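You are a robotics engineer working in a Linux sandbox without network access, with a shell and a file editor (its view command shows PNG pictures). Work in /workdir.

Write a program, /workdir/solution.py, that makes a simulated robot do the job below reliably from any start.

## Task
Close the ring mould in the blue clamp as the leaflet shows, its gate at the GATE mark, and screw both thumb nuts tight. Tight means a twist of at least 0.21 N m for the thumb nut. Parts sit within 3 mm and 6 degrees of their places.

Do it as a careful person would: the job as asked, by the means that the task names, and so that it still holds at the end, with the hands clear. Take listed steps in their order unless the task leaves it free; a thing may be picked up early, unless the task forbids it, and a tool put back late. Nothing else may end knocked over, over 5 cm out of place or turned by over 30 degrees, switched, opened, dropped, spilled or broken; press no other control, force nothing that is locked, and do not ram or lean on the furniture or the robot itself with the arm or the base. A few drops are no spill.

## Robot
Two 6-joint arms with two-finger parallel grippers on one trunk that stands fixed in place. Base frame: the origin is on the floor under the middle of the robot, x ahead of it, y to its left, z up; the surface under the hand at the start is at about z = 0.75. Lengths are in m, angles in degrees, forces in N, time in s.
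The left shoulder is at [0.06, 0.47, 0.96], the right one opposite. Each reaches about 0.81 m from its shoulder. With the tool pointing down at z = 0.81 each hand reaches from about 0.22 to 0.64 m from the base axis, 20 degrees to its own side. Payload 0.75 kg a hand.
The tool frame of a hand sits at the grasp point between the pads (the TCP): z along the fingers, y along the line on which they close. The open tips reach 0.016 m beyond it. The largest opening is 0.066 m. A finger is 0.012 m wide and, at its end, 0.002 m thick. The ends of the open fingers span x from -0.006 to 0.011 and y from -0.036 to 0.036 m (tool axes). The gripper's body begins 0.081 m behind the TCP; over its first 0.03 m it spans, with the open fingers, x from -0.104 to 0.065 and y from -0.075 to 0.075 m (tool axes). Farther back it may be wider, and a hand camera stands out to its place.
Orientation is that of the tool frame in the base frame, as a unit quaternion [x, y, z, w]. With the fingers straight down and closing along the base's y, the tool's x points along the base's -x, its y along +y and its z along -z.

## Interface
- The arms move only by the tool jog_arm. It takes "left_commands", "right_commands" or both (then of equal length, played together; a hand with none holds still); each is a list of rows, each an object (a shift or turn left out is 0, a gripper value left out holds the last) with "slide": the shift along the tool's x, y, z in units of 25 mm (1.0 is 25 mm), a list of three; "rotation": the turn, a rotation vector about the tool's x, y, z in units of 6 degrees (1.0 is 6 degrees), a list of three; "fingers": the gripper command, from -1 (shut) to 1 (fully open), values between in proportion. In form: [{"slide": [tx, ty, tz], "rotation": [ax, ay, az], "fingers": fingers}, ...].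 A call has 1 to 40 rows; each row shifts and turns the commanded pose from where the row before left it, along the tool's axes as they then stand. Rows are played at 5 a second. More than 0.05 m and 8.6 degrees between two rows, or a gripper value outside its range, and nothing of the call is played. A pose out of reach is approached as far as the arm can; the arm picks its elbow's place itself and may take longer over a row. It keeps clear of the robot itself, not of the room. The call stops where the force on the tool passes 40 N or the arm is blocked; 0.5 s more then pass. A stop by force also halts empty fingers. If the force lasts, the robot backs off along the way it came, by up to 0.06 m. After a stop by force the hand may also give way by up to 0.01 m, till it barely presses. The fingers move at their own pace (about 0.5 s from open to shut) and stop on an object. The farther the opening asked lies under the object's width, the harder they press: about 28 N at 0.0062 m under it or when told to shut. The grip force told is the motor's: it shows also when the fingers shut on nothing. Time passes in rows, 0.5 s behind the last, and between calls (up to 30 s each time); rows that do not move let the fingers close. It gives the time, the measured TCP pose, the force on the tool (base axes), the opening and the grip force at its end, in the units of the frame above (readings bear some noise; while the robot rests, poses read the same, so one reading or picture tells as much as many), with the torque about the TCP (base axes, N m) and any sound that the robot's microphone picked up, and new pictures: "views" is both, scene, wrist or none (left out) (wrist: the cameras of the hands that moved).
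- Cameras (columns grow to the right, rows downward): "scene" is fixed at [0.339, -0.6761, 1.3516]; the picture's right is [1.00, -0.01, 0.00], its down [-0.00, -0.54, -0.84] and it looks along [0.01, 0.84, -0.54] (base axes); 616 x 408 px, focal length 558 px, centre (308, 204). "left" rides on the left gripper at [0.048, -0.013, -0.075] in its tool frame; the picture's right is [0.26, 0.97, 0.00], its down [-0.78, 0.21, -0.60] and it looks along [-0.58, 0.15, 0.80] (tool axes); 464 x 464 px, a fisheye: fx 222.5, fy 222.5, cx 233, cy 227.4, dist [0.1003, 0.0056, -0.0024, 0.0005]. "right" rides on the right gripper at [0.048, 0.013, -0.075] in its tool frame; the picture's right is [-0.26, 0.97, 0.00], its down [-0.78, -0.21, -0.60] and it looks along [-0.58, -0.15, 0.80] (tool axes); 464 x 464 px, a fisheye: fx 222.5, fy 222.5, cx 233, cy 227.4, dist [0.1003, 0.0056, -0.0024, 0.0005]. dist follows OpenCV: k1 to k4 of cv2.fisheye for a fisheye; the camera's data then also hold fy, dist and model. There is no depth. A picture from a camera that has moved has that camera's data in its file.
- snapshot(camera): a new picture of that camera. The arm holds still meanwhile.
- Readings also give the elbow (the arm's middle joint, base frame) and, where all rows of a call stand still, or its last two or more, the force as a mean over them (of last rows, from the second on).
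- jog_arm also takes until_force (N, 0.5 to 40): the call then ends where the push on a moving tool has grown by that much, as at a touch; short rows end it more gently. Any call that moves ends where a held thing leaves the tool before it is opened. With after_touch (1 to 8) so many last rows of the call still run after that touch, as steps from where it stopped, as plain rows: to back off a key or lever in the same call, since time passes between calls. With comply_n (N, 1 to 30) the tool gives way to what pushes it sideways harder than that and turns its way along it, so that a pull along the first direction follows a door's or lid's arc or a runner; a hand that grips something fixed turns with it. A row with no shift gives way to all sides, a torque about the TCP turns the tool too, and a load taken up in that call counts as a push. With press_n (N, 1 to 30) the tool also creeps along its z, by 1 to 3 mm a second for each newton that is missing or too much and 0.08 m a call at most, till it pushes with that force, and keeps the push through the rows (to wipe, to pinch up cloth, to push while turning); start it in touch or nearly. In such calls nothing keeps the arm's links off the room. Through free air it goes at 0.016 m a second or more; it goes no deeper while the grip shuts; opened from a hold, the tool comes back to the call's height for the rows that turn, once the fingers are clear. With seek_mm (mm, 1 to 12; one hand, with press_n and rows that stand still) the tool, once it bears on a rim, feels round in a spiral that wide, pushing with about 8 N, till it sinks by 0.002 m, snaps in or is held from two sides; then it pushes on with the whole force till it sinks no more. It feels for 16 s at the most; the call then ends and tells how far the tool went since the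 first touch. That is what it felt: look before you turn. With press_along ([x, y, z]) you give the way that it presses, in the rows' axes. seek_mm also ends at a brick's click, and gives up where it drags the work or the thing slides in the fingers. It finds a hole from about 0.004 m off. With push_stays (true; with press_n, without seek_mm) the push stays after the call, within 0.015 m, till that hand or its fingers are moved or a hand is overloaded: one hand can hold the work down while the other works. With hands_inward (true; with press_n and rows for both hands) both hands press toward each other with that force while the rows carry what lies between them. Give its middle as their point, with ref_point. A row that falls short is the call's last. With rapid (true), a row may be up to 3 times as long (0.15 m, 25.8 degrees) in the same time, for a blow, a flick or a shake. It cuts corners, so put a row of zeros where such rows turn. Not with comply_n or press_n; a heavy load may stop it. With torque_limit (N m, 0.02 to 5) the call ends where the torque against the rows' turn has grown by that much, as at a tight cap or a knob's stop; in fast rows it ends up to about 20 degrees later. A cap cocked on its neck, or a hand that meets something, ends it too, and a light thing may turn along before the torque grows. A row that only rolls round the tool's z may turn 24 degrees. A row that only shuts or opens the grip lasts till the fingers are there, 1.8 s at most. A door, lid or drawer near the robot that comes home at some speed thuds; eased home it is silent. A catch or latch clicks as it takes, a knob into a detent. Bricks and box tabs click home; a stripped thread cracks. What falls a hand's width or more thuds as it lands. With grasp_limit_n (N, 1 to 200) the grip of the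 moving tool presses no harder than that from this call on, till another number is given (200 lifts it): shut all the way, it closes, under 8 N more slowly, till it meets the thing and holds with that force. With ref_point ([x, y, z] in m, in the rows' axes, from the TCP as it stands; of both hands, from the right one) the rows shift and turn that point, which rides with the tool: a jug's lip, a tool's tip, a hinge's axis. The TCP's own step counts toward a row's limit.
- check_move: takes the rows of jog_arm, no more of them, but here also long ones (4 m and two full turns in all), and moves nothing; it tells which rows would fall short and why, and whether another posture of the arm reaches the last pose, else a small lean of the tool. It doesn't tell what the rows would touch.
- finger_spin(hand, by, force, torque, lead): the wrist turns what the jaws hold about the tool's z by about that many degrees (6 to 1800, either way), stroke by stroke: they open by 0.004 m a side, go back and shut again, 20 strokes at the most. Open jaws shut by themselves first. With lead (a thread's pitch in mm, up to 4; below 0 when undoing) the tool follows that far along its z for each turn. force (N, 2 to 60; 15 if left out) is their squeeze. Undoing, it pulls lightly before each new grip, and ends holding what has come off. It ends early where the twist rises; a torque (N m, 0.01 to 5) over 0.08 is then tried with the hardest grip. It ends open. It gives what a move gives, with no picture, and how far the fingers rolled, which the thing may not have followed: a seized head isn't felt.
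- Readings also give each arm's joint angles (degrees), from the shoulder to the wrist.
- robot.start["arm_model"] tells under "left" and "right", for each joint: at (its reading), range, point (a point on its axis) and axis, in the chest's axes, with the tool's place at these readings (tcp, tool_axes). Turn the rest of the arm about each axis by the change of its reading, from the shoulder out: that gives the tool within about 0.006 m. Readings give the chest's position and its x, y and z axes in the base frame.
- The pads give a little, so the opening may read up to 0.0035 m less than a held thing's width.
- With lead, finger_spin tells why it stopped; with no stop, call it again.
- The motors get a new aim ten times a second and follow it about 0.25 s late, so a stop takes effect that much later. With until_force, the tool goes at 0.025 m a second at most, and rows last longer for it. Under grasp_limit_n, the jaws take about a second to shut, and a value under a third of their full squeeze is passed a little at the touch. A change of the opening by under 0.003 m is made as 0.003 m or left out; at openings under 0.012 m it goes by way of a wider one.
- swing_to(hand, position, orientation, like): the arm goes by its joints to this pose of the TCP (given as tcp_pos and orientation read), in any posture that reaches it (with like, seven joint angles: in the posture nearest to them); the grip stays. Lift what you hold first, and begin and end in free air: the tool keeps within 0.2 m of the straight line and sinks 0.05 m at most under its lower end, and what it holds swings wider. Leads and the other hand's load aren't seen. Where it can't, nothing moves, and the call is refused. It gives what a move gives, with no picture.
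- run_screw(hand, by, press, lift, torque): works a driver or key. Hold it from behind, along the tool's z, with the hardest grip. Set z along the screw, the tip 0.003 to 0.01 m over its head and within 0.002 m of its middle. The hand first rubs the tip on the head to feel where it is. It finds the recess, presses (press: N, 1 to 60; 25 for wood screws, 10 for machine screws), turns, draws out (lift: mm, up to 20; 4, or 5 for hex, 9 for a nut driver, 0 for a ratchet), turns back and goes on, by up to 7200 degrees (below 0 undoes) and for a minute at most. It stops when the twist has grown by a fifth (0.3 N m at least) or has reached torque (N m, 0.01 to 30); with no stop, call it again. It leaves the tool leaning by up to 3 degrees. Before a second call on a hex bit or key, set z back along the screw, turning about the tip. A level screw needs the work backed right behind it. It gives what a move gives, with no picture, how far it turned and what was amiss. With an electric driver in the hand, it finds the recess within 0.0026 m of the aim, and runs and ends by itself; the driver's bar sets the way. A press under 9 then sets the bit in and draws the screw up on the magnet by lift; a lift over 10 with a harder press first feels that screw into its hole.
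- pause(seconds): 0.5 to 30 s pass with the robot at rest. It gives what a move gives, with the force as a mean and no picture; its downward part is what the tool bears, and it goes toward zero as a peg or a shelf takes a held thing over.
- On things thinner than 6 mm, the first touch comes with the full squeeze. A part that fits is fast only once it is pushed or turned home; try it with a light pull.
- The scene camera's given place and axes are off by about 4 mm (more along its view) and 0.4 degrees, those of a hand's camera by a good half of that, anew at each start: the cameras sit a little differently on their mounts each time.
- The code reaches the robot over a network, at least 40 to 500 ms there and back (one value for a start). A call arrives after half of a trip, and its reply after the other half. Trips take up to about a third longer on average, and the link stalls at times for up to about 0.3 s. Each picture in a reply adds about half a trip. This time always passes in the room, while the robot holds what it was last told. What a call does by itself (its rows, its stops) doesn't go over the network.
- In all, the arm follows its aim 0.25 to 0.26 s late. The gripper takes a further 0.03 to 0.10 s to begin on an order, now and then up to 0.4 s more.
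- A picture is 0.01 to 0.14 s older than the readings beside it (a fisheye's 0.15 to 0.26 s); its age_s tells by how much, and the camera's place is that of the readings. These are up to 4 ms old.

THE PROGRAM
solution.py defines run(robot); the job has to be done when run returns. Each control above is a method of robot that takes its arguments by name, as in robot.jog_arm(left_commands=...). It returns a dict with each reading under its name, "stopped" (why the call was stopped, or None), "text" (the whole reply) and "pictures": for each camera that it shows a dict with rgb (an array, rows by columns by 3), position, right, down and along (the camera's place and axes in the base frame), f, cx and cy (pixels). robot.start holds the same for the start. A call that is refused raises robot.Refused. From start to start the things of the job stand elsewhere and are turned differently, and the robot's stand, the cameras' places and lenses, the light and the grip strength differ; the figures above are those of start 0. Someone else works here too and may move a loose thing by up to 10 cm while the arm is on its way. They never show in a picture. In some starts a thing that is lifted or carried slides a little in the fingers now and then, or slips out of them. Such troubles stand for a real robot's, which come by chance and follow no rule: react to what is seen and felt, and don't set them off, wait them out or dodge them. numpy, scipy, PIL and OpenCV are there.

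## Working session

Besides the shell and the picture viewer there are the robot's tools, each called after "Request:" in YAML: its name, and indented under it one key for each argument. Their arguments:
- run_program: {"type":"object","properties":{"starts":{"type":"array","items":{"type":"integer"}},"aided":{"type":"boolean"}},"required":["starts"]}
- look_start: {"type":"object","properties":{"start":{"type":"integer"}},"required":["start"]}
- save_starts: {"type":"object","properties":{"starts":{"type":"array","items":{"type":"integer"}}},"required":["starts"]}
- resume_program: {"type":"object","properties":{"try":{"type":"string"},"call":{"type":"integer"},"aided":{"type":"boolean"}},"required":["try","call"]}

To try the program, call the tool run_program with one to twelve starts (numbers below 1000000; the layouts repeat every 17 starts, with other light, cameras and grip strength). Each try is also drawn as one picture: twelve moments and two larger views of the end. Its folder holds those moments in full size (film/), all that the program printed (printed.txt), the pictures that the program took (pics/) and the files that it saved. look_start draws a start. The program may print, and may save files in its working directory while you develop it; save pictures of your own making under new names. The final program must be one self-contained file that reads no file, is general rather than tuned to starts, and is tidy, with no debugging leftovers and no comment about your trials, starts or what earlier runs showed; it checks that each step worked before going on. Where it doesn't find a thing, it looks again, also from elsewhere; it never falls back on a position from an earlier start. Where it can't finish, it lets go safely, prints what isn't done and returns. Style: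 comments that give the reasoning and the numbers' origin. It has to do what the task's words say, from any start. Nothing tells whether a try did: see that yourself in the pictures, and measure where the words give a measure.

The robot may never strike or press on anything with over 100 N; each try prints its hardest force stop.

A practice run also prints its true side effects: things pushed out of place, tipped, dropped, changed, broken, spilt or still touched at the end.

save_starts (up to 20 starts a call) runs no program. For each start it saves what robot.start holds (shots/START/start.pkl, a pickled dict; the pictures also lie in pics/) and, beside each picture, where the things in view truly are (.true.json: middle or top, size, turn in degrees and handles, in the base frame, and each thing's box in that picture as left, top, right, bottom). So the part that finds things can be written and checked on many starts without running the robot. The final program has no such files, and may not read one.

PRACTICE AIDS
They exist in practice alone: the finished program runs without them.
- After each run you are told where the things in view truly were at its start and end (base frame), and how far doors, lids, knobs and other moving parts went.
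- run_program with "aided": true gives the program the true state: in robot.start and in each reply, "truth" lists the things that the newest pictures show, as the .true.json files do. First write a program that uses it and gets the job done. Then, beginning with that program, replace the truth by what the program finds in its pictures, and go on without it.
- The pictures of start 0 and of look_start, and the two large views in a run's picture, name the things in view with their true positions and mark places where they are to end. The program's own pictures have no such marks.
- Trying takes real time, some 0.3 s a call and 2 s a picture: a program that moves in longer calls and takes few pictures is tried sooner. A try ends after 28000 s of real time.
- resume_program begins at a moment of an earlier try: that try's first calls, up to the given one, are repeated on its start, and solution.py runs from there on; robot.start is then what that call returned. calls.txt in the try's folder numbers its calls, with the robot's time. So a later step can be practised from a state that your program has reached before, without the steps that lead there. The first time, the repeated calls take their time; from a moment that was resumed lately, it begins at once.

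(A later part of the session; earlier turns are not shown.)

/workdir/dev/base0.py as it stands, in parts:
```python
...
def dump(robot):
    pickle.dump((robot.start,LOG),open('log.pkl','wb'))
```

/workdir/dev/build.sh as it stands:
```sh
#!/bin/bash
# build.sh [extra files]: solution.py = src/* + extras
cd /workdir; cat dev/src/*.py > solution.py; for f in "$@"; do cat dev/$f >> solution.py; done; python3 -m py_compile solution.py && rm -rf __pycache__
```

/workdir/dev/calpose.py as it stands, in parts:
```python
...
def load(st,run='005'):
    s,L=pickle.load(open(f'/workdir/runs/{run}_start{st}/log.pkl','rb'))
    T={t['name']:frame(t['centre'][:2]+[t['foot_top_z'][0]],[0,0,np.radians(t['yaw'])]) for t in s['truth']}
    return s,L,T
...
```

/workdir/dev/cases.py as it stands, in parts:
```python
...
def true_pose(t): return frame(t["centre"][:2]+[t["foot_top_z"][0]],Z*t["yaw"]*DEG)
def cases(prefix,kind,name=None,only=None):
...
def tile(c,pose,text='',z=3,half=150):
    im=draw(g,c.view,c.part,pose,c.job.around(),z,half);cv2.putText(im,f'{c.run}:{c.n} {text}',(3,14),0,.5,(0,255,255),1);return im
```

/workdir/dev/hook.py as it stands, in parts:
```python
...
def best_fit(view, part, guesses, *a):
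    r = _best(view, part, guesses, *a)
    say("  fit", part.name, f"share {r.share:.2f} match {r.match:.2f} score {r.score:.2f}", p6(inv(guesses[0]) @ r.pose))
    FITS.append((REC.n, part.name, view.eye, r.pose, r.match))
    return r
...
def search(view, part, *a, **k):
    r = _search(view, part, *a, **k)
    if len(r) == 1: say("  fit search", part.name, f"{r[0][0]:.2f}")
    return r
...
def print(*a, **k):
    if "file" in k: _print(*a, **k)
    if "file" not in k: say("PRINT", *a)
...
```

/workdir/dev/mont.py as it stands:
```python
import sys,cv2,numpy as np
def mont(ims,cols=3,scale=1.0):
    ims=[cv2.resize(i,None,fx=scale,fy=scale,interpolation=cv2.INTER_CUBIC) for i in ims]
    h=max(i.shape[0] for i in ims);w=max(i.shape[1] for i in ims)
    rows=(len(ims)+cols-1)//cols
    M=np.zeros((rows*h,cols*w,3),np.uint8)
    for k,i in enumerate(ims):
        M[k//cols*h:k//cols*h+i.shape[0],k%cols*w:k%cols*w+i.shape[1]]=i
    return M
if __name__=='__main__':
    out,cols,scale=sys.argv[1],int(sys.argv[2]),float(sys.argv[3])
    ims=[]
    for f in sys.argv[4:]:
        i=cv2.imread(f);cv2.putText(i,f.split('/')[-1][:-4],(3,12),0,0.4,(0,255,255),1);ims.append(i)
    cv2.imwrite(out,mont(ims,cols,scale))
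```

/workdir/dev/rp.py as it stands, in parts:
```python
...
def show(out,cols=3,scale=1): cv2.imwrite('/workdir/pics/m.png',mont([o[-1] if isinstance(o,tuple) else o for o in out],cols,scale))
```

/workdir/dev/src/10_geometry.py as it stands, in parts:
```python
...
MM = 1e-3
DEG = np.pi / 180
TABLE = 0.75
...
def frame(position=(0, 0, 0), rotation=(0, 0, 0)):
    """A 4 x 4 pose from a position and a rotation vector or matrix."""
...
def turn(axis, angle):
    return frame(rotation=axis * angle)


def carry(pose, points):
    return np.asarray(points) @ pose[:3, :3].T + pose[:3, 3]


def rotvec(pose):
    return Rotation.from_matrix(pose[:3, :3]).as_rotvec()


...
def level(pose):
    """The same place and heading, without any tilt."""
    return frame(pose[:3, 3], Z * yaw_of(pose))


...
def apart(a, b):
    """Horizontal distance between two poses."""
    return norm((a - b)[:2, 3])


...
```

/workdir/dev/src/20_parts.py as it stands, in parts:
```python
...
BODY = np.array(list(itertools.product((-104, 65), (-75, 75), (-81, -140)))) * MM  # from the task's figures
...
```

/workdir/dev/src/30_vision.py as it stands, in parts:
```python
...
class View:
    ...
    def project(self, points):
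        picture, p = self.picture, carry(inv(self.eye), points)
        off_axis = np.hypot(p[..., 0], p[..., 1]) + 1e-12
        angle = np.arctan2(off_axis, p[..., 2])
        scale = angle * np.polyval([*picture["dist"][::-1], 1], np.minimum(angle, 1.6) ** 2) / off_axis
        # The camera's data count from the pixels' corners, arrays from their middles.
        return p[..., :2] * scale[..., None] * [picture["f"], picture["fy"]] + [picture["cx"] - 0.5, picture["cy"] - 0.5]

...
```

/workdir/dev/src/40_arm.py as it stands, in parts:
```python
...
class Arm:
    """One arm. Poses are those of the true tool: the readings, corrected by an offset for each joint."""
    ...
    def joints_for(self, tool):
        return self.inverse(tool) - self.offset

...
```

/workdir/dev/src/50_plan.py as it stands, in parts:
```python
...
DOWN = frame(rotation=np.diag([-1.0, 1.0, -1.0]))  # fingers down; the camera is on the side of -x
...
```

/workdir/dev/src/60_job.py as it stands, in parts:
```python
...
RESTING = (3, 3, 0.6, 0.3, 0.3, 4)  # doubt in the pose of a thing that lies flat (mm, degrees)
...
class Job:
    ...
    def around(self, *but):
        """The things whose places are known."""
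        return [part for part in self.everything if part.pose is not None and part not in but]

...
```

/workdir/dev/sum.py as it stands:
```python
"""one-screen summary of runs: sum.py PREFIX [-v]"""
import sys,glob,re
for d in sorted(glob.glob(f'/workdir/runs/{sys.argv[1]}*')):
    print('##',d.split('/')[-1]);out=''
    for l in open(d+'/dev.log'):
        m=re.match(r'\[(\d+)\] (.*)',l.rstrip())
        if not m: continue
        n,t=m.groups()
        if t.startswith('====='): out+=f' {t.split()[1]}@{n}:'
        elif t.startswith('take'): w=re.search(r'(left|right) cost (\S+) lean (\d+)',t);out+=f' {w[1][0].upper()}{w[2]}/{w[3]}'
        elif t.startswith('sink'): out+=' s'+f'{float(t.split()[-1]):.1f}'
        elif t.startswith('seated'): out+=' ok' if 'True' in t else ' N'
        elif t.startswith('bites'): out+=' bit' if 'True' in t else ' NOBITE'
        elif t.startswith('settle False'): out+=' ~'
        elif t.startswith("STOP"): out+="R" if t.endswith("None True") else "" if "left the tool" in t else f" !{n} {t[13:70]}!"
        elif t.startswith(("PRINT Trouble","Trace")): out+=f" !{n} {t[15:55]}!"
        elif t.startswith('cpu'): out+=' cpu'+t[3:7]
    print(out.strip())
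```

```bash
cd /workdir; cat dev/rp.py dev/a1.py dev/tr.py dev/lg.sh; ls runs | tail -14; python3 dev/sum.py 035
```

```text
"""offline helpers: load the current sources, replay a recorded run, draw fits"""
import sys,glob,pickle,os,cv2,numpy as np
sys.path.insert(0,'/workdir/dev')
from mont import mont
np.set_printoptions(precision=2,suppress=True,linewidth=200)
def source(*extra):
    g={'__name__':'sol'}
    for f in sorted(glob.glob('/workdir/dev/src/*.py'))+['/workdir/dev/'+e for e in extra]:
        exec(compile(open(f).read(),f,'exec'),g)
    return g
def rundir(n):
    return sorted(glob.glob(f'/workdir/runs/{n}*'))[0] if n else max(glob.glob('/workdir/runs/*'),key=os.path.getmtime)
def fat(r):
    r=dict(r)
    if r.get('pictures'): r['pictures']={c:dict(p,rgb=cv2.imdecode(p['rgb'],1)) for c,p in r['pictures'].items()}
    return r
class End(BaseException): pass
class Replay:
    class Refused(Exception): pass
    def __init__(s,n,upto=10**9):
        s.start,s.log,s.fits=pickle.load(open(rundir(n)+'/rec.pkl','rb'));s.i=0;s.upto=upto
    def __getattr__(s,name):
        def call(**k):
            if s.i>=min(len(s.log),s.upto): raise End()
            nm,kk,r=s.log[s.i];s.i+=1
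            if nm!=name or set(k)!=set(kk): print('diverged at',s.i,name,list(k),'vs',nm,list(kk));raise End()
            return fat(r)
        return call
def draw(g,view,part,pose,others=(),z=3,half=None,gamma=0.8,im=None):
    o=g['outline'](view,part,pose,others)
    im=cv2.resize((255*(view.picture['rgb'][:,:,::-1]/255)**gamma).astype(np.uint8),None,fx=z,fy=z,interpolation=cv2.INTER_CUBIC)
    if len(o.pixels):
        d,c=g['find_edges'](view,o,2,part.hue);d=np.where(c>.05,abs(d),9).min(1);c=(d<9)*1.
        for u,dd,cc,sh in zip(o.pixels,d,c,o.sharp):
            cv2.circle(im,tuple(int(v) for v in (u+.5)*z),1,(255,0,255) if cc<.06 else (255,128,0) if not sh else (0,255,0) if abs(dd)<.7 else (0,0,255),-1)
    if half:
        c=(view.project(g['carry'](pose,[0,0,getattr(part,'height',0)/2]))*z).astype(int);c=np.clip(c,half,464*z-half)
        im=im[c[1]-half:c[1]+half,c[0]-half:c[0]+half].copy()
    return im
def replay(n,upto=10**9,extra=('hook.py','exp.py'),keep=lambda n,name:True,z=3,half=None):
    """re-run the program on the recorded replies; gives (globals, [(call,name,image)])"""
    os.makedirs('/tmp/rp',exist_ok=True);os.chdir('/tmp/rp');g=source(*extra);R=Replay(n,upto);out=[];f=g['best_fit']
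    def fit(v,p,guesses,doubt,others,*a):
        r=f(v,p,guesses,doubt,others,*a)
        if keep(R.i,p.name):
            im=draw(g,v,p,r.pose,others,z,half);cv2.putText(im,f'{R.i} {p.name} {r.match:.2f}',(3,14),0,.5,(0,255,255),1);out.append((R.i,p.name,im))
        return r
    g['best_fit']=fit
    try: g['run'](R)
    except End: pass
    os.chdir('/workdir');return g,out
def show(out,cols=3,scale=1): cv2.imwrite('/workdir/pics/m.png',mont([o[-1] if isinstance(o,tuple) else o for o in out],cols,scale))
from cases import *
T=[];k=0
for c in cases('035','confirm','pin'):
    if c.args and c.args[0]==0: continue
    if (c.result and not (c.run=='25' and 225<c.n<280)) or len(T)>=18: continue
    f=best_fit(c.view,c.part,[c.part.pose],RESTING,c.job.around())
    t=min(c.truth,key=lambda t:norm(t['centre'][:2]-c.part.pose[:2,3]));d=(t['centre'][:2]-c.part.pose[:2,3])/MM
    T.append(tile(c,f.pose,f'{f.match:.2f} {f.score:.2f} {c.result and "T" or "F"} {d.round()}',4,115))
show(T,6)
"""truth and readings by call: tr.py RUN FIRST LAST NAME [side]"""
import sys,pickle,glob,numpy as np
d=sorted(glob.glob(f'/workdir/runs/{sys.argv[1]}*'))[-1];s,log,f=pickle.load(open(d+'/rec.pkl','rb'));base=pickle.load(open(d+'/looks.pkl','rb'))[0]
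for n in range(int(sys.argv[2]),int(sys.argv[3])+1):
    name,k,r=log[n-1-base];side='right' if 'right_commands' in k else 'left'
    print(n,f"{r['t']:.0f}",side[0],len(k.get(side+'_commands',[])),(np.array(r[side+'_tcp_pos'])*1e3).round().astype(int),round(r[side+'_opening']*1e3,1),np.round(r[side+'_ft_force']).astype(int),*[f"{(np.array(t['centre'])*1e3).round().astype(int)}y{t['yaw']:.0f}t{t['tilt']}" for t in r.get('truth') or [] if sys.argv[4] in t['name']],r.get('sound') or '')
#!/bin/bash
# lg.sh [run prefix]: short log
d=$(ls -d /workdir/runs/${1}* | tail -1); grep -v "  fit\|\] line\|\] spot\|settle True\|\] solve\|fingers [1-9]" $d/dev.log | cut -c1-${2:-150}
032_start0
033_start0
034_start12
034_start18
035_start19
035_start20
035_start21
035_start22
035_start23
035_start24
035_start25
035_start26
035_start27
035_start28
## 035_start19
0@0: 1@57: 2@57: L1.9/20 s1.1 ok 3@88: L0.9/10 s-1.6 ok 4@120: L0.7/0 s7.6 s-1.5 ok 5@168: L1.4/20 s0.3 ok 6@203: L0.7/0 s-0.2 ok 7@237: 8@237: L4.2/30 s0.7 ok 9@280: L2.7/20 !300 the clamp isn't where it was seen! s-1.1 N L1.2/0 s-4.4 ok 10@362: L1.9/10 s-3.4 ok 11@402: R0.4/10 !417 the thumb nut has left the fingers! N R0.4/10 s0.3 L0.1/0 s1.4 bit ok 12@500: R0.2/0 s0.5 L0.1/0 s1.3 bit ok 13@558: 14@651: cpu 95.
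## 035_start20
0@0: 1@59: 2@59: L2.6/10 s-0.1 ok 3@94: L1.2/10 s4.0 s-2.8 ok 4@137: L0.8/0 s-2.1 ok 5@166: L1.4/20 s0.3 ok 6@208: L0.7/0 s-0.5 ok 7@247: 8@247: R1.4/10 s1.4 L2.0/11 !296 the clamp isn't where it was seen! s1.9 N L1.6/10 !342 the clamp isn't where it was seen! s2.1 N L1.6/10 s-0.2 ok 9@412: L4.0/20 s-2.1 ok 10@452: L2.8/10 s-2.6 ok 11@491: R0.4/0 s1.7 L0.1/0 s0.5 bit ok 12@553: L2.5/0 s2.0 bit ok 13@592: ~ 14@697: cpu 95.
## 035_start21
0@0: 1@67: 2@86: L2.1/20 !105 the clamp isn't where it was seen! s1.3 N L2.0/20 !159 the clamp isn't where it was seen! s1.3 N L2.0/20 s0.5 ok 3@217: L1.4/10 !224 the locating pin isn't where it was seen! N L1.2/10 s7.4 s-1.4 ok 4@291: L1.0/10 !296 the locating pin isn't where it was seen! N L0.9/10 !321 the locating pin isn't where it was seen! N L0.9/10 !349 the locating pin isn't where it was seen! N L0.9/10 s-2.3 ok 5@400: L1.7/20 ~ !420 the brass core can't be put in as it is ! s1.0 N L0.7/0 s0.3 ok 6@495: L0.7/0 s-0.2 ok 7@527: 8@527: R1.2/10 !543 the pressure plate has left the fingers! N R1.2/10 s0.0 L2.1/10 s-0.7 ok 9@633: L3.8/20 !658 the clamp isn't where it was seen! s-1.6 N L1.2/0 s-2.7 ok 10@722: L2.5/10 s4.0 s-5.1 ok 11@768: R0.2/0 s0.9 L0.1/1 ~ s0.9 bit ok 12@837: R0.2/0 s1.3 L0.1/0 s1.1 bit ok 13@910: ~ 14@1016: cpu 150
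## 035_start22
0@0: 1@58: 2@81: L1.6/20 s0.7 ok 3@112: L2.7/20 s-1.5 ok 4@144: L1.6/20 s7.8 s-1.4 ok 5@187: L3.9/40 ~ s-0.3 ok 6@224: L0.8/0 s-0.1 ok 7@263: 8@263: R1.0/0 s-0.7 L2.0/10 !313 the clamp isn't where it was seen! s0.3 N L2.1/10 s-0.9 ok 9@383: L2.5/20 ~ s-3.1 ok 10@430: R1.3/0 s-2.3 L1.3/0 s4.0 s-2.1 ok 11@500: R0.1/0 s0.2 L0.1/1 !548 the thumb nut has left the fingers! N L0.1/0 s1.1 bit ok 12@596: R0.1/0 s0.4 L0.1/0 s5.6 s0.6 NOBITE s0.4 bit ok 13@680: 14@779: cpu 113
## 035_start23
0@0: 1@63: 2@63: L1.7/20 !78 the clamp isn't where it was seen! s1.4 N L1.6/20 s0.2 ok 3@140: L0.8/0 s-2.6 ok 4@171: L0.8/0 s-2.3 ok 5@200: L0.5/0 s-0.2 ok 6@231: L0.7/0 s-0.8 ok 7@264: 8@264: R2.6/20 s-2.1 L2.1/10 s-0.1 ok 9@335: L2.4/10 s-2.3 ok 10@381: L2.4/10 s-2.0 ok 11@420: R0.3/0 s-0.9 L0.1/0 s6.0 s6.1 s1.5 bit ok 12@496: L0.5/0 s4.9 s4.8 s0.3 bit ok 13@544: 14@640: cpu 92.
## 035_start24
0@0: 1@65: 2@65: L1.7/20 s0.8 ok 3@94: L1.1/10 s-2.6 ok 4@127: L0.8/10 s-0.8 ok 5@161: L1.6/20 s0.0 ok 6@194: L2.5/20 s-0.5 ok 7@227: 8@227: L5.7/40 s30.7 s30.6 s30.7 s30.8 !280 the clamp isn't where it was seen!RRRRRRRRR ~RR s45.4 !343 not found: clamp! !346  recent call last):! cpu 90.
## 035_start25
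0@0: 1@62: 2@82: L1.9/20RRRRRRR ~RRRRRRRR ~ s-0.2 ok 3@128: L3.1/30 s6.2 s-1.6 ok 4@174: L1.9/20 !197 the clamp isn't where it was seen! s0.4 N L0.8/0 !240 the fingers aren't closed on the locatin! N L0.7/0 !276 the fingers aren't closed on the locatin! N L0.5/0 !344 the locating pin isn't where it was seen! N L0.7/0 !378 the fingers aren't closed on the locatin! !378  recent call last):! cpu 82.
## 035_start26
0@0: 1@58: 2@99: L2.0/20 ~ s0.8 ok 3@137: L2.8/30 !142 the locating pin isn't where it was seen! N L2.8/30 s-1.5 ok 4@197: R0.2/0 s-2.5 L0.5/1 !232 the locating pin isn't where it was seen! N L0.5/0 !255 the locating pin isn't where it was seen! N L0.5/0 !276 the locating pin isn't where it was seen! N L0.5/0 !297 the locating pin isn't where it was seen! N L0.5/0R !318 the locating pin isn't where it was seen! !318  recent call last):! cpu 60.
## 035_start27
0@0: 1@68: 2@68: L2.0/20 s0.5 ok 3@107: L2.8/30 s-1.9 ok 4@141: R0.4/0 s0.1 L0.5/1 !178 the locating pin isn't where it was seen! N !261 not found: locating pin! N !330 not found: locating pin! N !399 not found: locating pin! N !468 not found: locating pin! !468  recent call last):! cpu 134
## 035_start28
0@0: 1@62: 2@84: L1.8/20 s1.0 ok 3@111: L1.0/0 s-2.7 ok 4@147: L0.8/0 s-2.8 ok 5@181: L0.9/10 ~ s0.6 ok 6@218: L0.8/0 s5.3 s5.2 s5.1 s4.8 s4.9 s-0.4 ok 7@272: 8@272: L6.5/40 s-0.1 ok 9@319: L3.3/10 s5.6 s-2.3 ok 10@358: L2.5/10 !365 the spacer isn't where it was seen! N L1.2/0 ~ s-2.6 ok 11@422: L1.8/1 ~ s1.3 bit ok 12@468: R0.6/10 s0.1 L0.1/1 s1.0 bit ok 13@527: 14@630: cpu 94.
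```

```bash
cd /workdir/dev; cat > b1.py <<'E'
from cases import *
import pickle
R=[];T=[]
for c in cases('035','confirm','clamp'):
    part=c.part;flat=level(part.pose);flat[2,3]=TABLE
    f=best_fit(c.view,part,[flat],RESTING,c.job.around())
    d=(f.pose-flat)[:3,3]/MM
    R.append((f.match,f.score,f.share))
    if f.match<0.68:
        print(c.run,c.n,c.result,c.view.held and c.view.held.name,f'{f.match:.2f} {f.score:.2f} {f.share:.2f}',d)
        if len(T)<6 and not c.result and (not T or c.run!=last): T.append(tile(c,f.pose,f'{f.match:.2f}',2,330));last=c.run
R=np.array(R);print(len(R),np.percentile(R,[1,5,25,50,75],axis=0))
show(T,3,0.8)
E
time python3 b1.py | tail -50
```

```text
19 300 False spacer 0.58 0.52 0.67 [ 0.07 -0.54  0.08]
20 296 False pressure plate 0.59 0.57 0.81 [ 0.33 -0.06  0.25]
20 342 False pressure plate 0.49 0.48 0.80 [ 0.27 -0.03  0.45]
20 676 True None 0.62 0.54 0.69 [-1.86  0.37 -0.  ]
21 105 False pink half 0.55 0.57 0.77 [0.14 0.15 0.37]
21 159 False pink half 0.53 0.54 0.78 [0.5  0.43 0.41]
21 206 True pink half 0.61 0.57 0.78 [0.12 0.04 0.18]
21 658 False spacer 0.58 0.44 0.65 [-0.    0.26  0.02]
22 313 False pressure plate 0.50 0.49 0.81 [0.16 0.05 0.27]
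23 78 False pink half 0.59 0.58 0.72 [-0.2   0.23  0.51]
23 557 False None 0.58 0.48 0.68 [-1.81 -0.3   0.59]
23 564 False None 0.60 0.46 0.68 [-1.63 -0.55  0.56]
24 272 True pressure plate 0.60 0.43 0.68 [ 0.07  0.19 -0.53]
24 280 False pressure plate 0.53 0.43 0.67 [ 0.1  -0.    0.01]
24 305 False None 0.39 0.33 1.00 [-0.48  0.07  0.31]
25 195 True locating pin 0.61 0.73 0.79 [-0.02  0.45  0.29]
25 197 False locating pin 0.57 0.68 0.72 [-0.06  0.08  0.43]
26 183 True locating pin 0.61 0.64 0.82 [ 0.4  -0.2   0.12]
27 141 True None 0.68 0.71 0.89 [-0.84  0.2   1.01]
28 565 True None 0.66 0.57 0.69 [-0.86  0.33  0.1 ]
428 [[0.54 0.46 0.54]
 [0.7  0.57 0.61]
 [0.92 0.71 0.7 ]
 [0.98 0.86 0.78]
 [1.   0.92 0.86]]
real	0m35.614s
user	0m35.524s
sys	0m0.226s
```

View /workdir/pics/m.png

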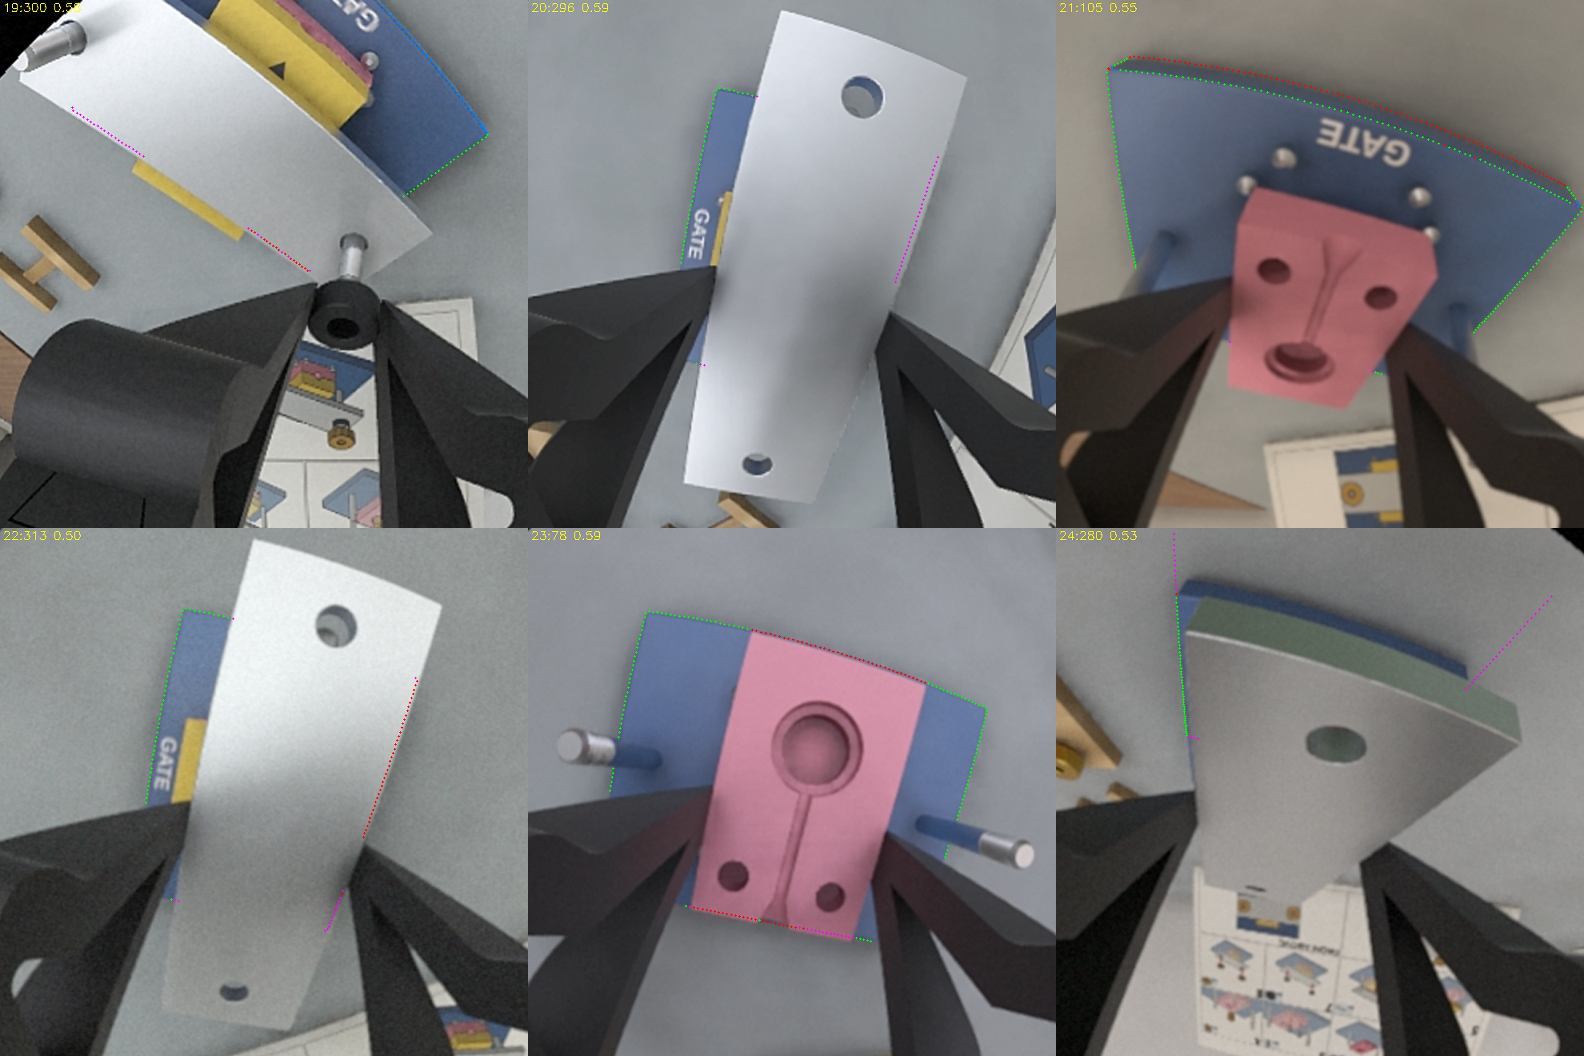

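```bash
cd /workdir/dev; cat > b2.py <<'E'
from cases import *
T=[];seen={}
for kind in 'confirm','spot':
  for c in cases('035',kind,'pin'):
    if c.run not in ('21','25','26','27'): continue
    for t in c.truth:
        P=true_pose(t)
        if P[2,3]>0.753 or norm((c.view.eye-P)[:3,3])>0.27 or t['tilt']>10: continue
        px=c.view.project(P[:3,3][None]+[0,0,.01])[0]
        if not (20<px[0]<440 and 20<px[1]<400) or not c.view.free[int(px[1]),int(px[0])]: continue
        key=(c.run,kind,round(norm((c.view.eye-P)[:3,3])/0.03))
        if key in seen: continue
        seen[key]=1
        im=c.view.picture['rgb'][:,:,::-1];x,y=px.astype(int);h=24
        im=cv2.resize(cv2.getRectSubPix(im,(2*h,2*h),(float(x),float(y))),None,fx=5,fy=5,interpolation=cv2.INTER_CUBIC)
        cv2.putText(im,f'{c.run}:{c.n} {kind} {norm((c.view.eye-P)[:3,3]):.2f}',(3,14),0,.5,(0,255,255),1);T.append(im)
show(T[:18],6)
E
time python3 b2.py | tail -50
```

```text
real	0m18.504s
user	0m18.365s
sys	0m0.258s
```

View /workdir/pics/m.png

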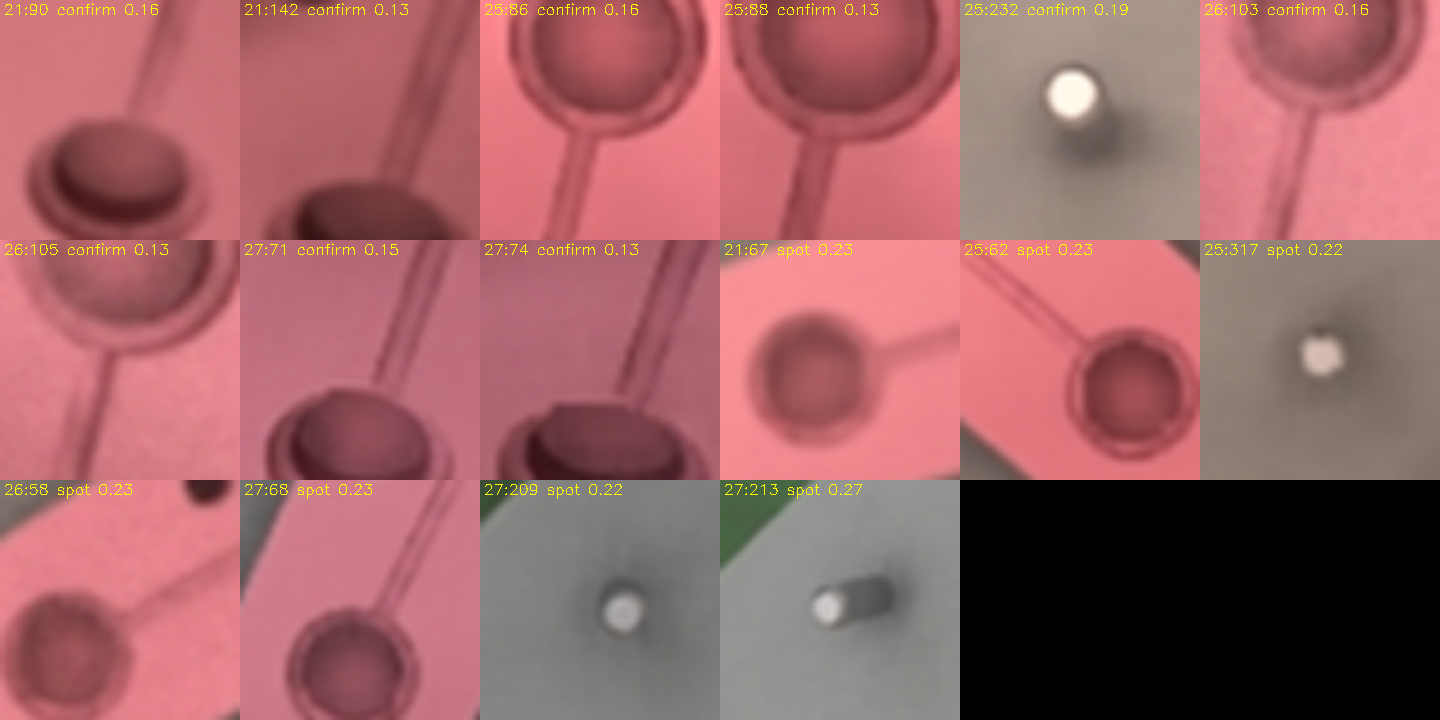

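```bash
cd /workdir/dev; cat > b2.py <<'E'
from cases import *
T=[];seen={}
for kind in 'confirm','spot':
  for c in cases('035',kind,'locating'):
    for t in c.truth:
        P=true_pose(t)
        if P[2,3]>0.76 or norm((c.view.eye-P)[:3,3])>0.27 or t['tilt']>10: continue
        if kind=='confirm' and apart(P,c.part.pose)>0.01: continue
        px=c.view.project(P[:3,3][None]+[0,0,.012])[0]
        if not (20<px[0]<440 and 20<px[1]<400) or not c.view.free[int(px[1]),int(px[0])]: continue
        key=(c.run,kind,P[2,3]>0.753,norm((c.view.eye-P)[:3,3])<0.135)
        if key in seen or kind=='spot' and P[2,3]>0.753: continue
        seen[key]=1
        im=c.view.picture['rgb'][:,:,::-1];x,y=px.astype(int);h=24
        im=cv2.resize(cv2.getRectSubPix(im,(2*h,2*h),(float(x),float(y))),None,fx=4,fy=4,interpolation=cv2.INTER_CUBIC)
        cv2.putText(im,f'{c.run}:{c.n} {kind[0]} {norm((c.view.eye-P)[:3,3]):.2f}',(3,14),0,.5,(0,255,255),1);T.append(im)
show(T[:32],8)
E
time python3 b2.py | tail -50
```

```text
real	0m12.682s
user	0m12.643s
sys	0m0.216s
```

View /workdir/pics/m.png

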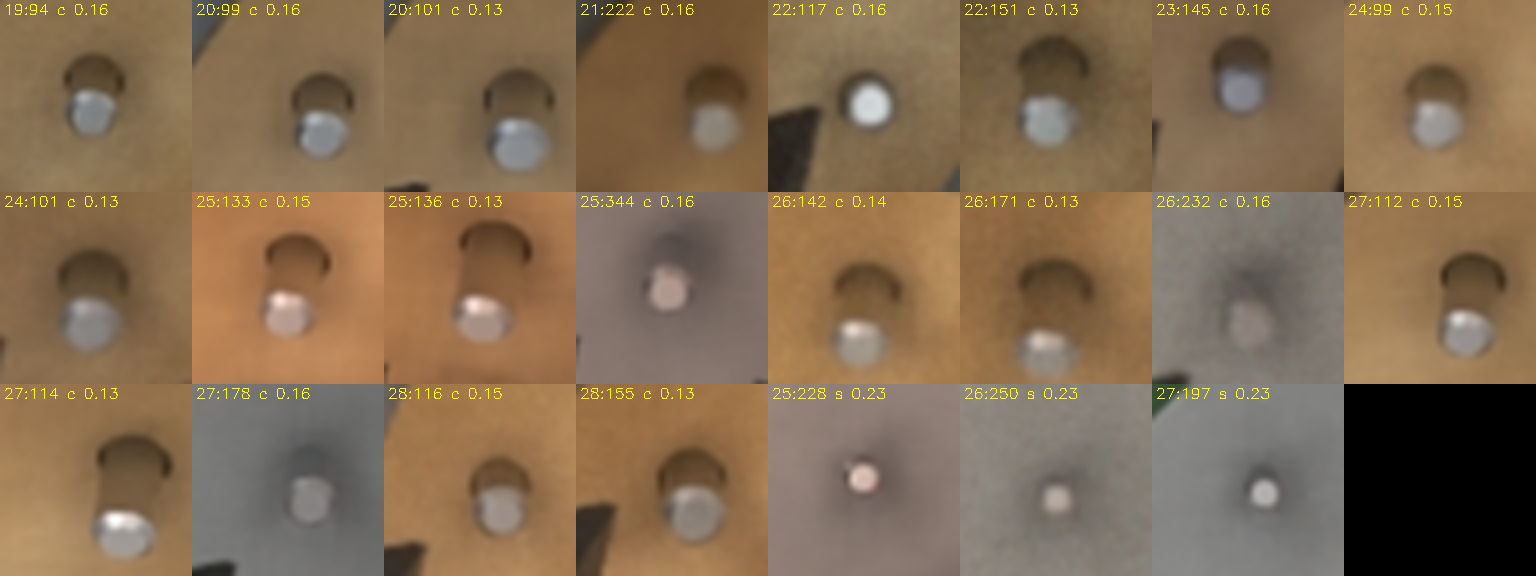

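```bash
cd /workdir; ls shots | tr '\n' ' '; python3 - <<'E'
import pickle,glob,re,numpy as np
for run,ns in (('24',(281,290,300)),('25',(85,87,90,95))):
    s,log,f=pickle.load(open(f'/workdir/runs/035_start{run}/rec.pkl','rb'))
    k=0
    for n,(name,kw,r) in enumerate(log,1):
        if 'out of reach' in r['text']:
            k+=1
            if k in (1,5,9): print(run,n,r['left_tcp_pos'],r['left_orientation'],r['left_joint angles'],r['left_elbow'],[l for l in r['text'].split('\n') if 'reach' in l])
E
python3 - <<'E'
import sys;sys.path.insert(0,'/workdir/dev')
from mont import mont
import cv2,glob
fs=sorted(glob.glob('/workdir/shots/*/pics/*scene.png'),key=lambda f:int(f.split('/')[3]))
print(len(fs));cv2.imwrite('/workdir/pics/m.png',mont([cv2.imread(f) for f in fs[:12]],4,0.62))
E
```

```text
0 1 10 11 12 13 14 15 16 2 3 4 5 6 7 8 9 24 288 [0.2447, 0.004, 0.8138] [0.367, 0.864, -0.13, 0.321] [76.0, 28.1, 0.0, 112.1, -79.9, 19.8, 102.9] [0.1072, 0.282, 1.197] ["left hand out of reach, approached as far as the arm can: row 8 (row 8: the arm would meet the robot's body; short by 0.007 m and 0.0 degrees)"]
24 293 [0.2454, 0.0028, 0.8142] [0.365, 0.863, -0.133, 0.323] [76.0, 28.2, 0.0, 112.2, -81.7, 19.8, 104.7] [0.1071, 0.282, 1.1961] ["left hand out of reach, approached as far as the arm can: row 1 (row 1: the arm would meet the robot's body; short by 0.013 m and 1.0 degrees)"]
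24 297 [0.2453, 0.003, 0.8138] [0.365, 0.863, -0.132, 0.323] [76.0, 28.2, 0.0, 112.2, -81.7, 19.8, 104.7] [0.107, 0.2809, 1.196] ["left hand out of reach, approached as far as the arm can: row 1 (row 1: the arm would meet the robot's body; short by 0.012 m and 1.0 degrees)"]
25 89 [0.2865, 0.2118, 0.7789] [0.977, 0.137, 0.164, -0.022] [59.3, 20.2, 0.0, 127.4, -36.2, 32.5, -73.9] [0.1409, 0.3331, 1.221] ["left hand out of reach, approached as far as the arm can: row 3 (row 3: the arm would meet the robot's body; short by 0.004 m and 0.0 degrees)"]
25 93 [0.2864, 0.2117, 0.7788] [0.977, 0.137, 0.164, -0.022] [59.4, 20.3, 0.0, 127.3, -36.2, 32.5, -73.9] [0.1409, 0.3331, 1.221] ["left hand out of reach, approached as far as the arm can: row 1 (row 1: the arm would meet the robot's body; short by 0.003 m and 1.0 degrees)"]
25 98 [0.2863, 0.2116, 0.7787] [0.977, 0.136, 0.164, -0.021] [59.4, 20.3, 0.0, 127.3, -36.2, 32.5, -73.9] [0.1411, 0.3319, 1.2211] ["left hand out of reach, approached as far as the arm can: row 1 (row 1: the arm would meet the robot's body; short by 0.006 m and 1.0 degrees)"]
17
```

View /workdir/pics/m.png

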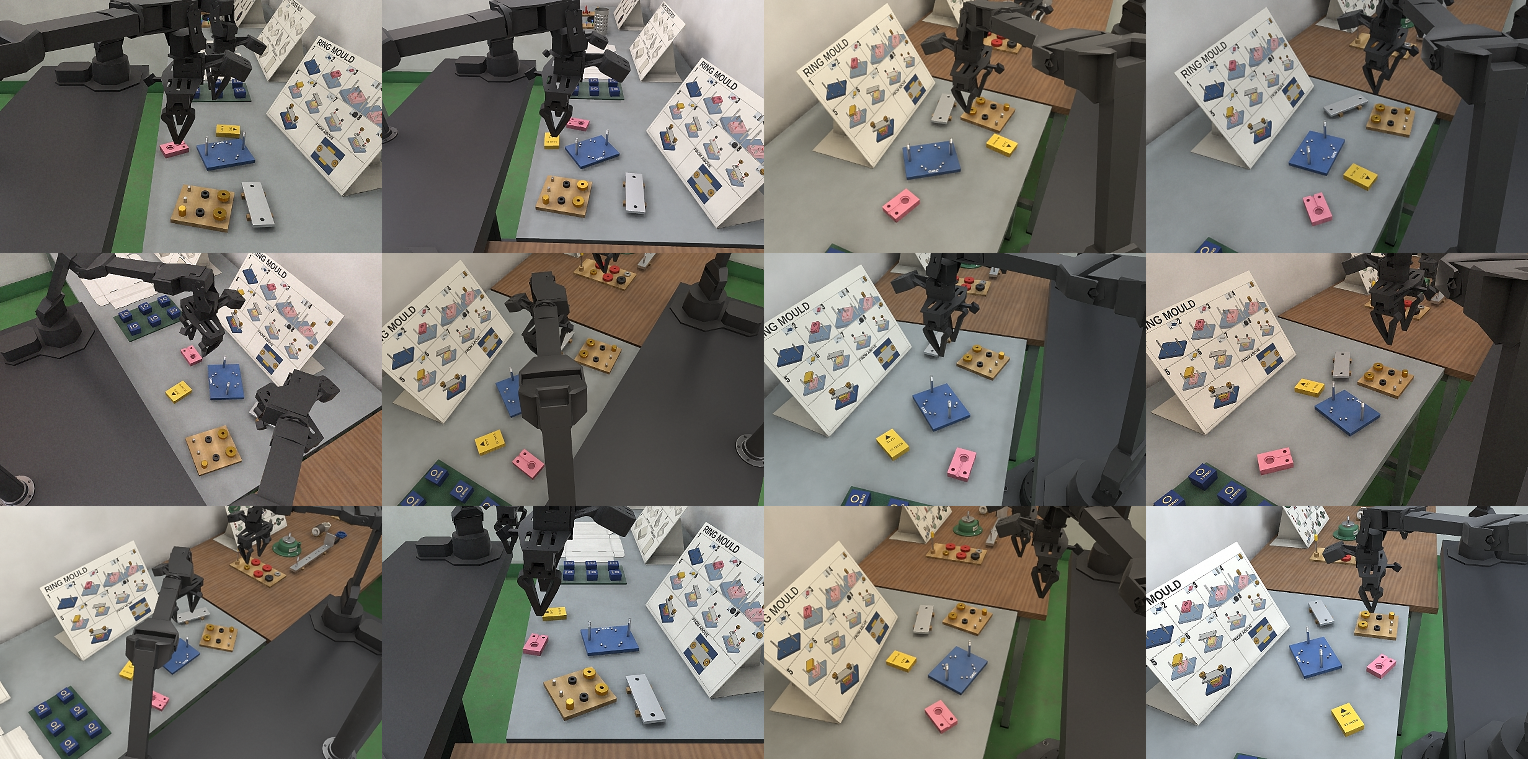

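```bash
cd /workdir; cat > dev/exp_trunk.py <<'E'

def run(robot):
    import pickle,re
    out=[]
    arm=Arm(robot,"left")
    first=True
    for y,z,lean,roll in itertools.product((0.0,0.2),(0.77,0.85),(0,20,40),range(0,360,30)):
        tips=frame([0.37,y,z]);outw=turn(Z,np.arctan2(y-0.47,0.25-0.06))
        tool=tips@outw@turn(Y,-lean*DEG)@turn(Z,roll*DEG)@DOWN
        if abs(arm.joints_for(tool)[5])>160*DEG: continue
        poses=[arm.tool]+[frame([-0.006*k,0,0])@tool for k in range(39)]
        rows=[]
        for a,b in zip(poses,poses[1:]):
            s=inv(a)@b;rows.append({"slide":(s[:3,3]/0.025).tolist(),"rotation":(rotvec(s)/(6*DEG)).tolist()})
        try: r=robot.check_move(left_commands=rows)
        except robot.Refused as e: r={'text':'REF '+str(e)}
        out.append((y,z,lean,roll,poses[1:],r['text']))
        if first: print(list(r),r['text'][:600]);first=False
    pickle.dump(out,open('trunk.pkl','wb'))
E
dev/build.sh exp_trunk.py
```

```text
(no output)
```

Request:
run_program:
  starts: [0]
  aided: true

```text
start 0: the program ran to its end; ended at 42 s after 124 calls; force stops 0; side effects: none; picture: runs/036_start0/film.png
truly, at the start (base frame, m): mould clamp middle [0.437, 0.118, 0.788], turned -166.0 degrees; pink mould half middle [0.29, 0.145, 0.758], turned 114.0 degrees; brass core middle [0.318, -0.118, 0.772], turned -104.0 degrees; yellow mould half middle [0.457, 0.238, 0.758], turned 83.0 degrees; pressure plate middle [0.493, -0.088, 0.766], turned -87.0 degrees; locating pin middle [0.334, -0.039, 0.766], turned -104.0 degrees; spacer middle [0.372, -0.059, 0.767], turned -104.0 degrees; locating pin middle [0.324, -0.078, 0.766], turned -104.0 degrees; spacer middle [0.358, -0.117, 0.767], turned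 -104.0 degrees; thumb nut middle [0.416, -0.07, 0.77], turned -104.0 degrees; thumb nut middle [0.402, -0.128, 0.77], turned -104.0 degrees; fittings board middle [0.368, -0.089, 0.756], turned -104.0 degrees; plate rest middle [0.493, -0.088, 0.756], turned -87.0 degrees; mould leaflet middle [0.747, 0.174, 0.883], turned -75.0 degrees; ring case middle [0.44, 0.485, 0.769], turned -89.0 degrees; ring case middle [0.355, 0.485, 0.769], turned -94.0 degrees
truly, at the end (base frame, m): mould clamp middle [0.437, 0.118, 0.788], turned -166.0 degrees; pink mould half middle [0.29, 0.145, 0.758], turned 114.0 degrees; brass core middle [0.318, -0.118, 0.772], turned -104.0 degrees; yellow mould half middle [0.457, 0.238, 0.758], turned 83.0 degrees; pressure plate middle [0.493, -0.088, 0.766], turned -87.0 degrees; locating pin middle [0.334, -0.039, 0.766], turned -104.0 degrees; spacer middle [0.372, -0.059, 0.767], turned -104.0 degrees; locating pin middle [0.324, -0.078, 0.766], turned -104.0 degrees; spacer middle [0.358, -0.117, 0.767], turned -104.0 degrees; thumb nut middle [0.416, -0.07, 0.77], turned -104.0 degrees; thumb nut middle [0.402, -0.128, 0.77], turned -104.0 degrees; fittings board middle [0.368, -0.089, 0.756], turned -104.0 degrees; plate rest middle [0.493, -0.088, 0.756], turned -87.0 degrees; mould leaflet middle [0.747, 0.174, 0.883], turned -75.0 degrees; ring case middle [0.44, 0.485, 0.769], turned -89.0 degrees; ring case middle [0.355, 0.485, 0.769], turned -94.0 degrees
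['stopped', 'text', 'left hand would fall short', 'truth', 'pictures'] left hand would fall short: row 24, 25, 26, 27, 28, 29, 30, 31, 32, 33, 34, 35, 36, 37, 38, 39 (row 24: the arm would meet the robot's body; short by 0.008 m and 0.0 degrees; no clear posture reaches the last pose from here)
```

```bash
cd /workdir/dev; cat > b3.py <<'E'
from cases import *
import re
out=pickle.load(open('/workdir/runs/036_start0/trunk.pkl','rb'))
tab={}
for y,z,lean,roll,poses,text in out:
    m=re.search(r'fall short: row (\d+)',text)
    if not m: s='  --  '
    elif 'body' not in text: s='  oth '
    else:
        p=poses[int(m[1])-1];c=carry(p,BODY);k=c[:,0].argmin()
        s=f'{p[0,3]*1e3:3.0f}/{c[k,0]*1e3:3.0f}'
    tab.setdefault((y,z,lean),{})[roll]=s
for k,v in tab.items(): print(k,' '.join(v.get(r,'   .   ') for r in range(0,360,30)))
E
python3 b3.py
```

```text
(0.0, 0.77, 0) 232/138 226/129 202/127 214/126 232/133 232/149    .       .      oth  214/ 89 232/109 232/143
(0.0, 0.77, 20) 238/128 232/117 208/115 220/115 244/128 250/148    .       .      oth  220/ 79 250/109 250/142
(0.0, 0.77, 40) 262/140 244/115 250/139   oth  256/126 262/143 262/129 292/135 304/156    .      oth    oth 
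(0.0, 0.85, 0)   --     --     --     --     --     --      .       .      oth    --     --     --  
(0.0, 0.85, 20)   --   154/ 39 172/ 79 190/ 85 196/ 80   --      .       .      oth  184/ 43 196/ 55 196/ 88
(0.0, 0.85, 40)   --   154/ 25 172/ 61 196/ 80 202/ 72   oth    oth     .       .    190/ 38 202/ 46 202/ 75
(0.2, 0.77, 0) 232/133 220/129 202/131 226/130 232/137 232/148    .       .    202/ 92 226/ 98 232/120 232/151
(0.2, 0.77, 20) 244/120 244/127 238/142 238/117 256/134 262/155 262/117    .    208/ 74 244/ 91 256/117 256/151
(0.2, 0.77, 40)    .      oth  262/148   oth  268/125 274/151 280/121 310/139   oth    oth  274/112    .   
(0.2, 0.85, 0)   --     --     --     --     --     --      .       .      --   148/ 20   --     --  
(0.2, 0.85, 20)   --   160/ 43 178/ 82 196/ 75 202/ 80 202/ 95   oth     .    178/ 44 190/ 37 202/ 63 202/ 97
(0.2, 0.85, 40)   oth    oth    oth    oth    oth    oth    oth    oth    oth    oth     .      oth 
```

```bash
cd /workdir/dev; cat > b3.py <<'E'
from cases import *
import re
out=pickle.load(open('/workdir/runs/036_start0/trunk.pkl','rb'))
P=[];Z0=[]
for y,z,lean,roll,poses,text in out:
    m=re.search(r'fall short: row (\d+)',text)
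    if m and 'body' in text and z<0.8: P.append(frame([0.003,0,0])@poses[int(m[1])-1])
P=np.array(P)
def pts(v): return np.array([[v[0],v[1],v[2]],[v[0],-v[1],v[2]],[v[3],v[4],v[5]],[v[3],-v[4],v[5]],[v[6],v[7],v[8]],[v[6],-v[7],v[8]]])*MM
def res(v): return np.array([carry(p,pts(v))[:,0].min() for p in P])/MM-v[9]
v0=np.array([0,75,-100,-104,20,-110,80,20,-110,130.])
s=least_squares(lambda v:np.r_[res(v),(v-v0)*0.03],v0,loss='soft_l1',f_scale=3);print(s.x);print(np.sort(res(s.x)).round())
for v in ([0,75,-110,-104,0,-110,100,0,-110,130],[0,85,-110,-104,0,-110,100,0,-110,125]): print(np.sort(res(np.array(v))).round())
E
python3 b3.py
```

```text
[  19.13   56.13 -106.03  -21.19   55.27 -136.21   24.67   20.09 -177.    177.92]
[-18. -17. -11.  -9.  -8.  -8.  -7.  -6.  -5.  -5.  -4.  -3.  -3.  -2.  -2.  -2.  -2.  -2.  -1.  -1.  -1.  -1.  -0.  -0.   0.   0.   0.   0.   0.   0.   0.   1.   1.   1.   1.   1.   2.   2.   3.
   3.   3.   3.   4.   4.   4.   4.   4.   4.   5.   5.  33.  41.  64.]
[-42. -31. -29. -25. -24. -18. -14.  -9.  -9.  -6.   1.   2.   2.   8.   8.  10.  14.  14.  17.  19.  20.  27.  30.  30.  31.  31.  34.  34.  35.  35.  35.  37.  37.  37.  37.  38.  39.  39.  40.
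  40.  41.  41.  42.  42.  43.  44.  44.  47.  51.  52.  52.  60.  64.]
[-37. -26. -24. -20. -19. -13.  -9.  -4.  -4.  -1.   6.   7.   7.  13.  13.  15.  19.  19.  22.  23.  24.  25.  25.  25.  26.  26.  29.  31.  31.  31.  31.  32.  33.  33.  33.  35.  35.  35.  38.
  38.  38.  40.  42.  43.  43.  43.  44.  48.  49.  49.  57.  65.  69.]
```

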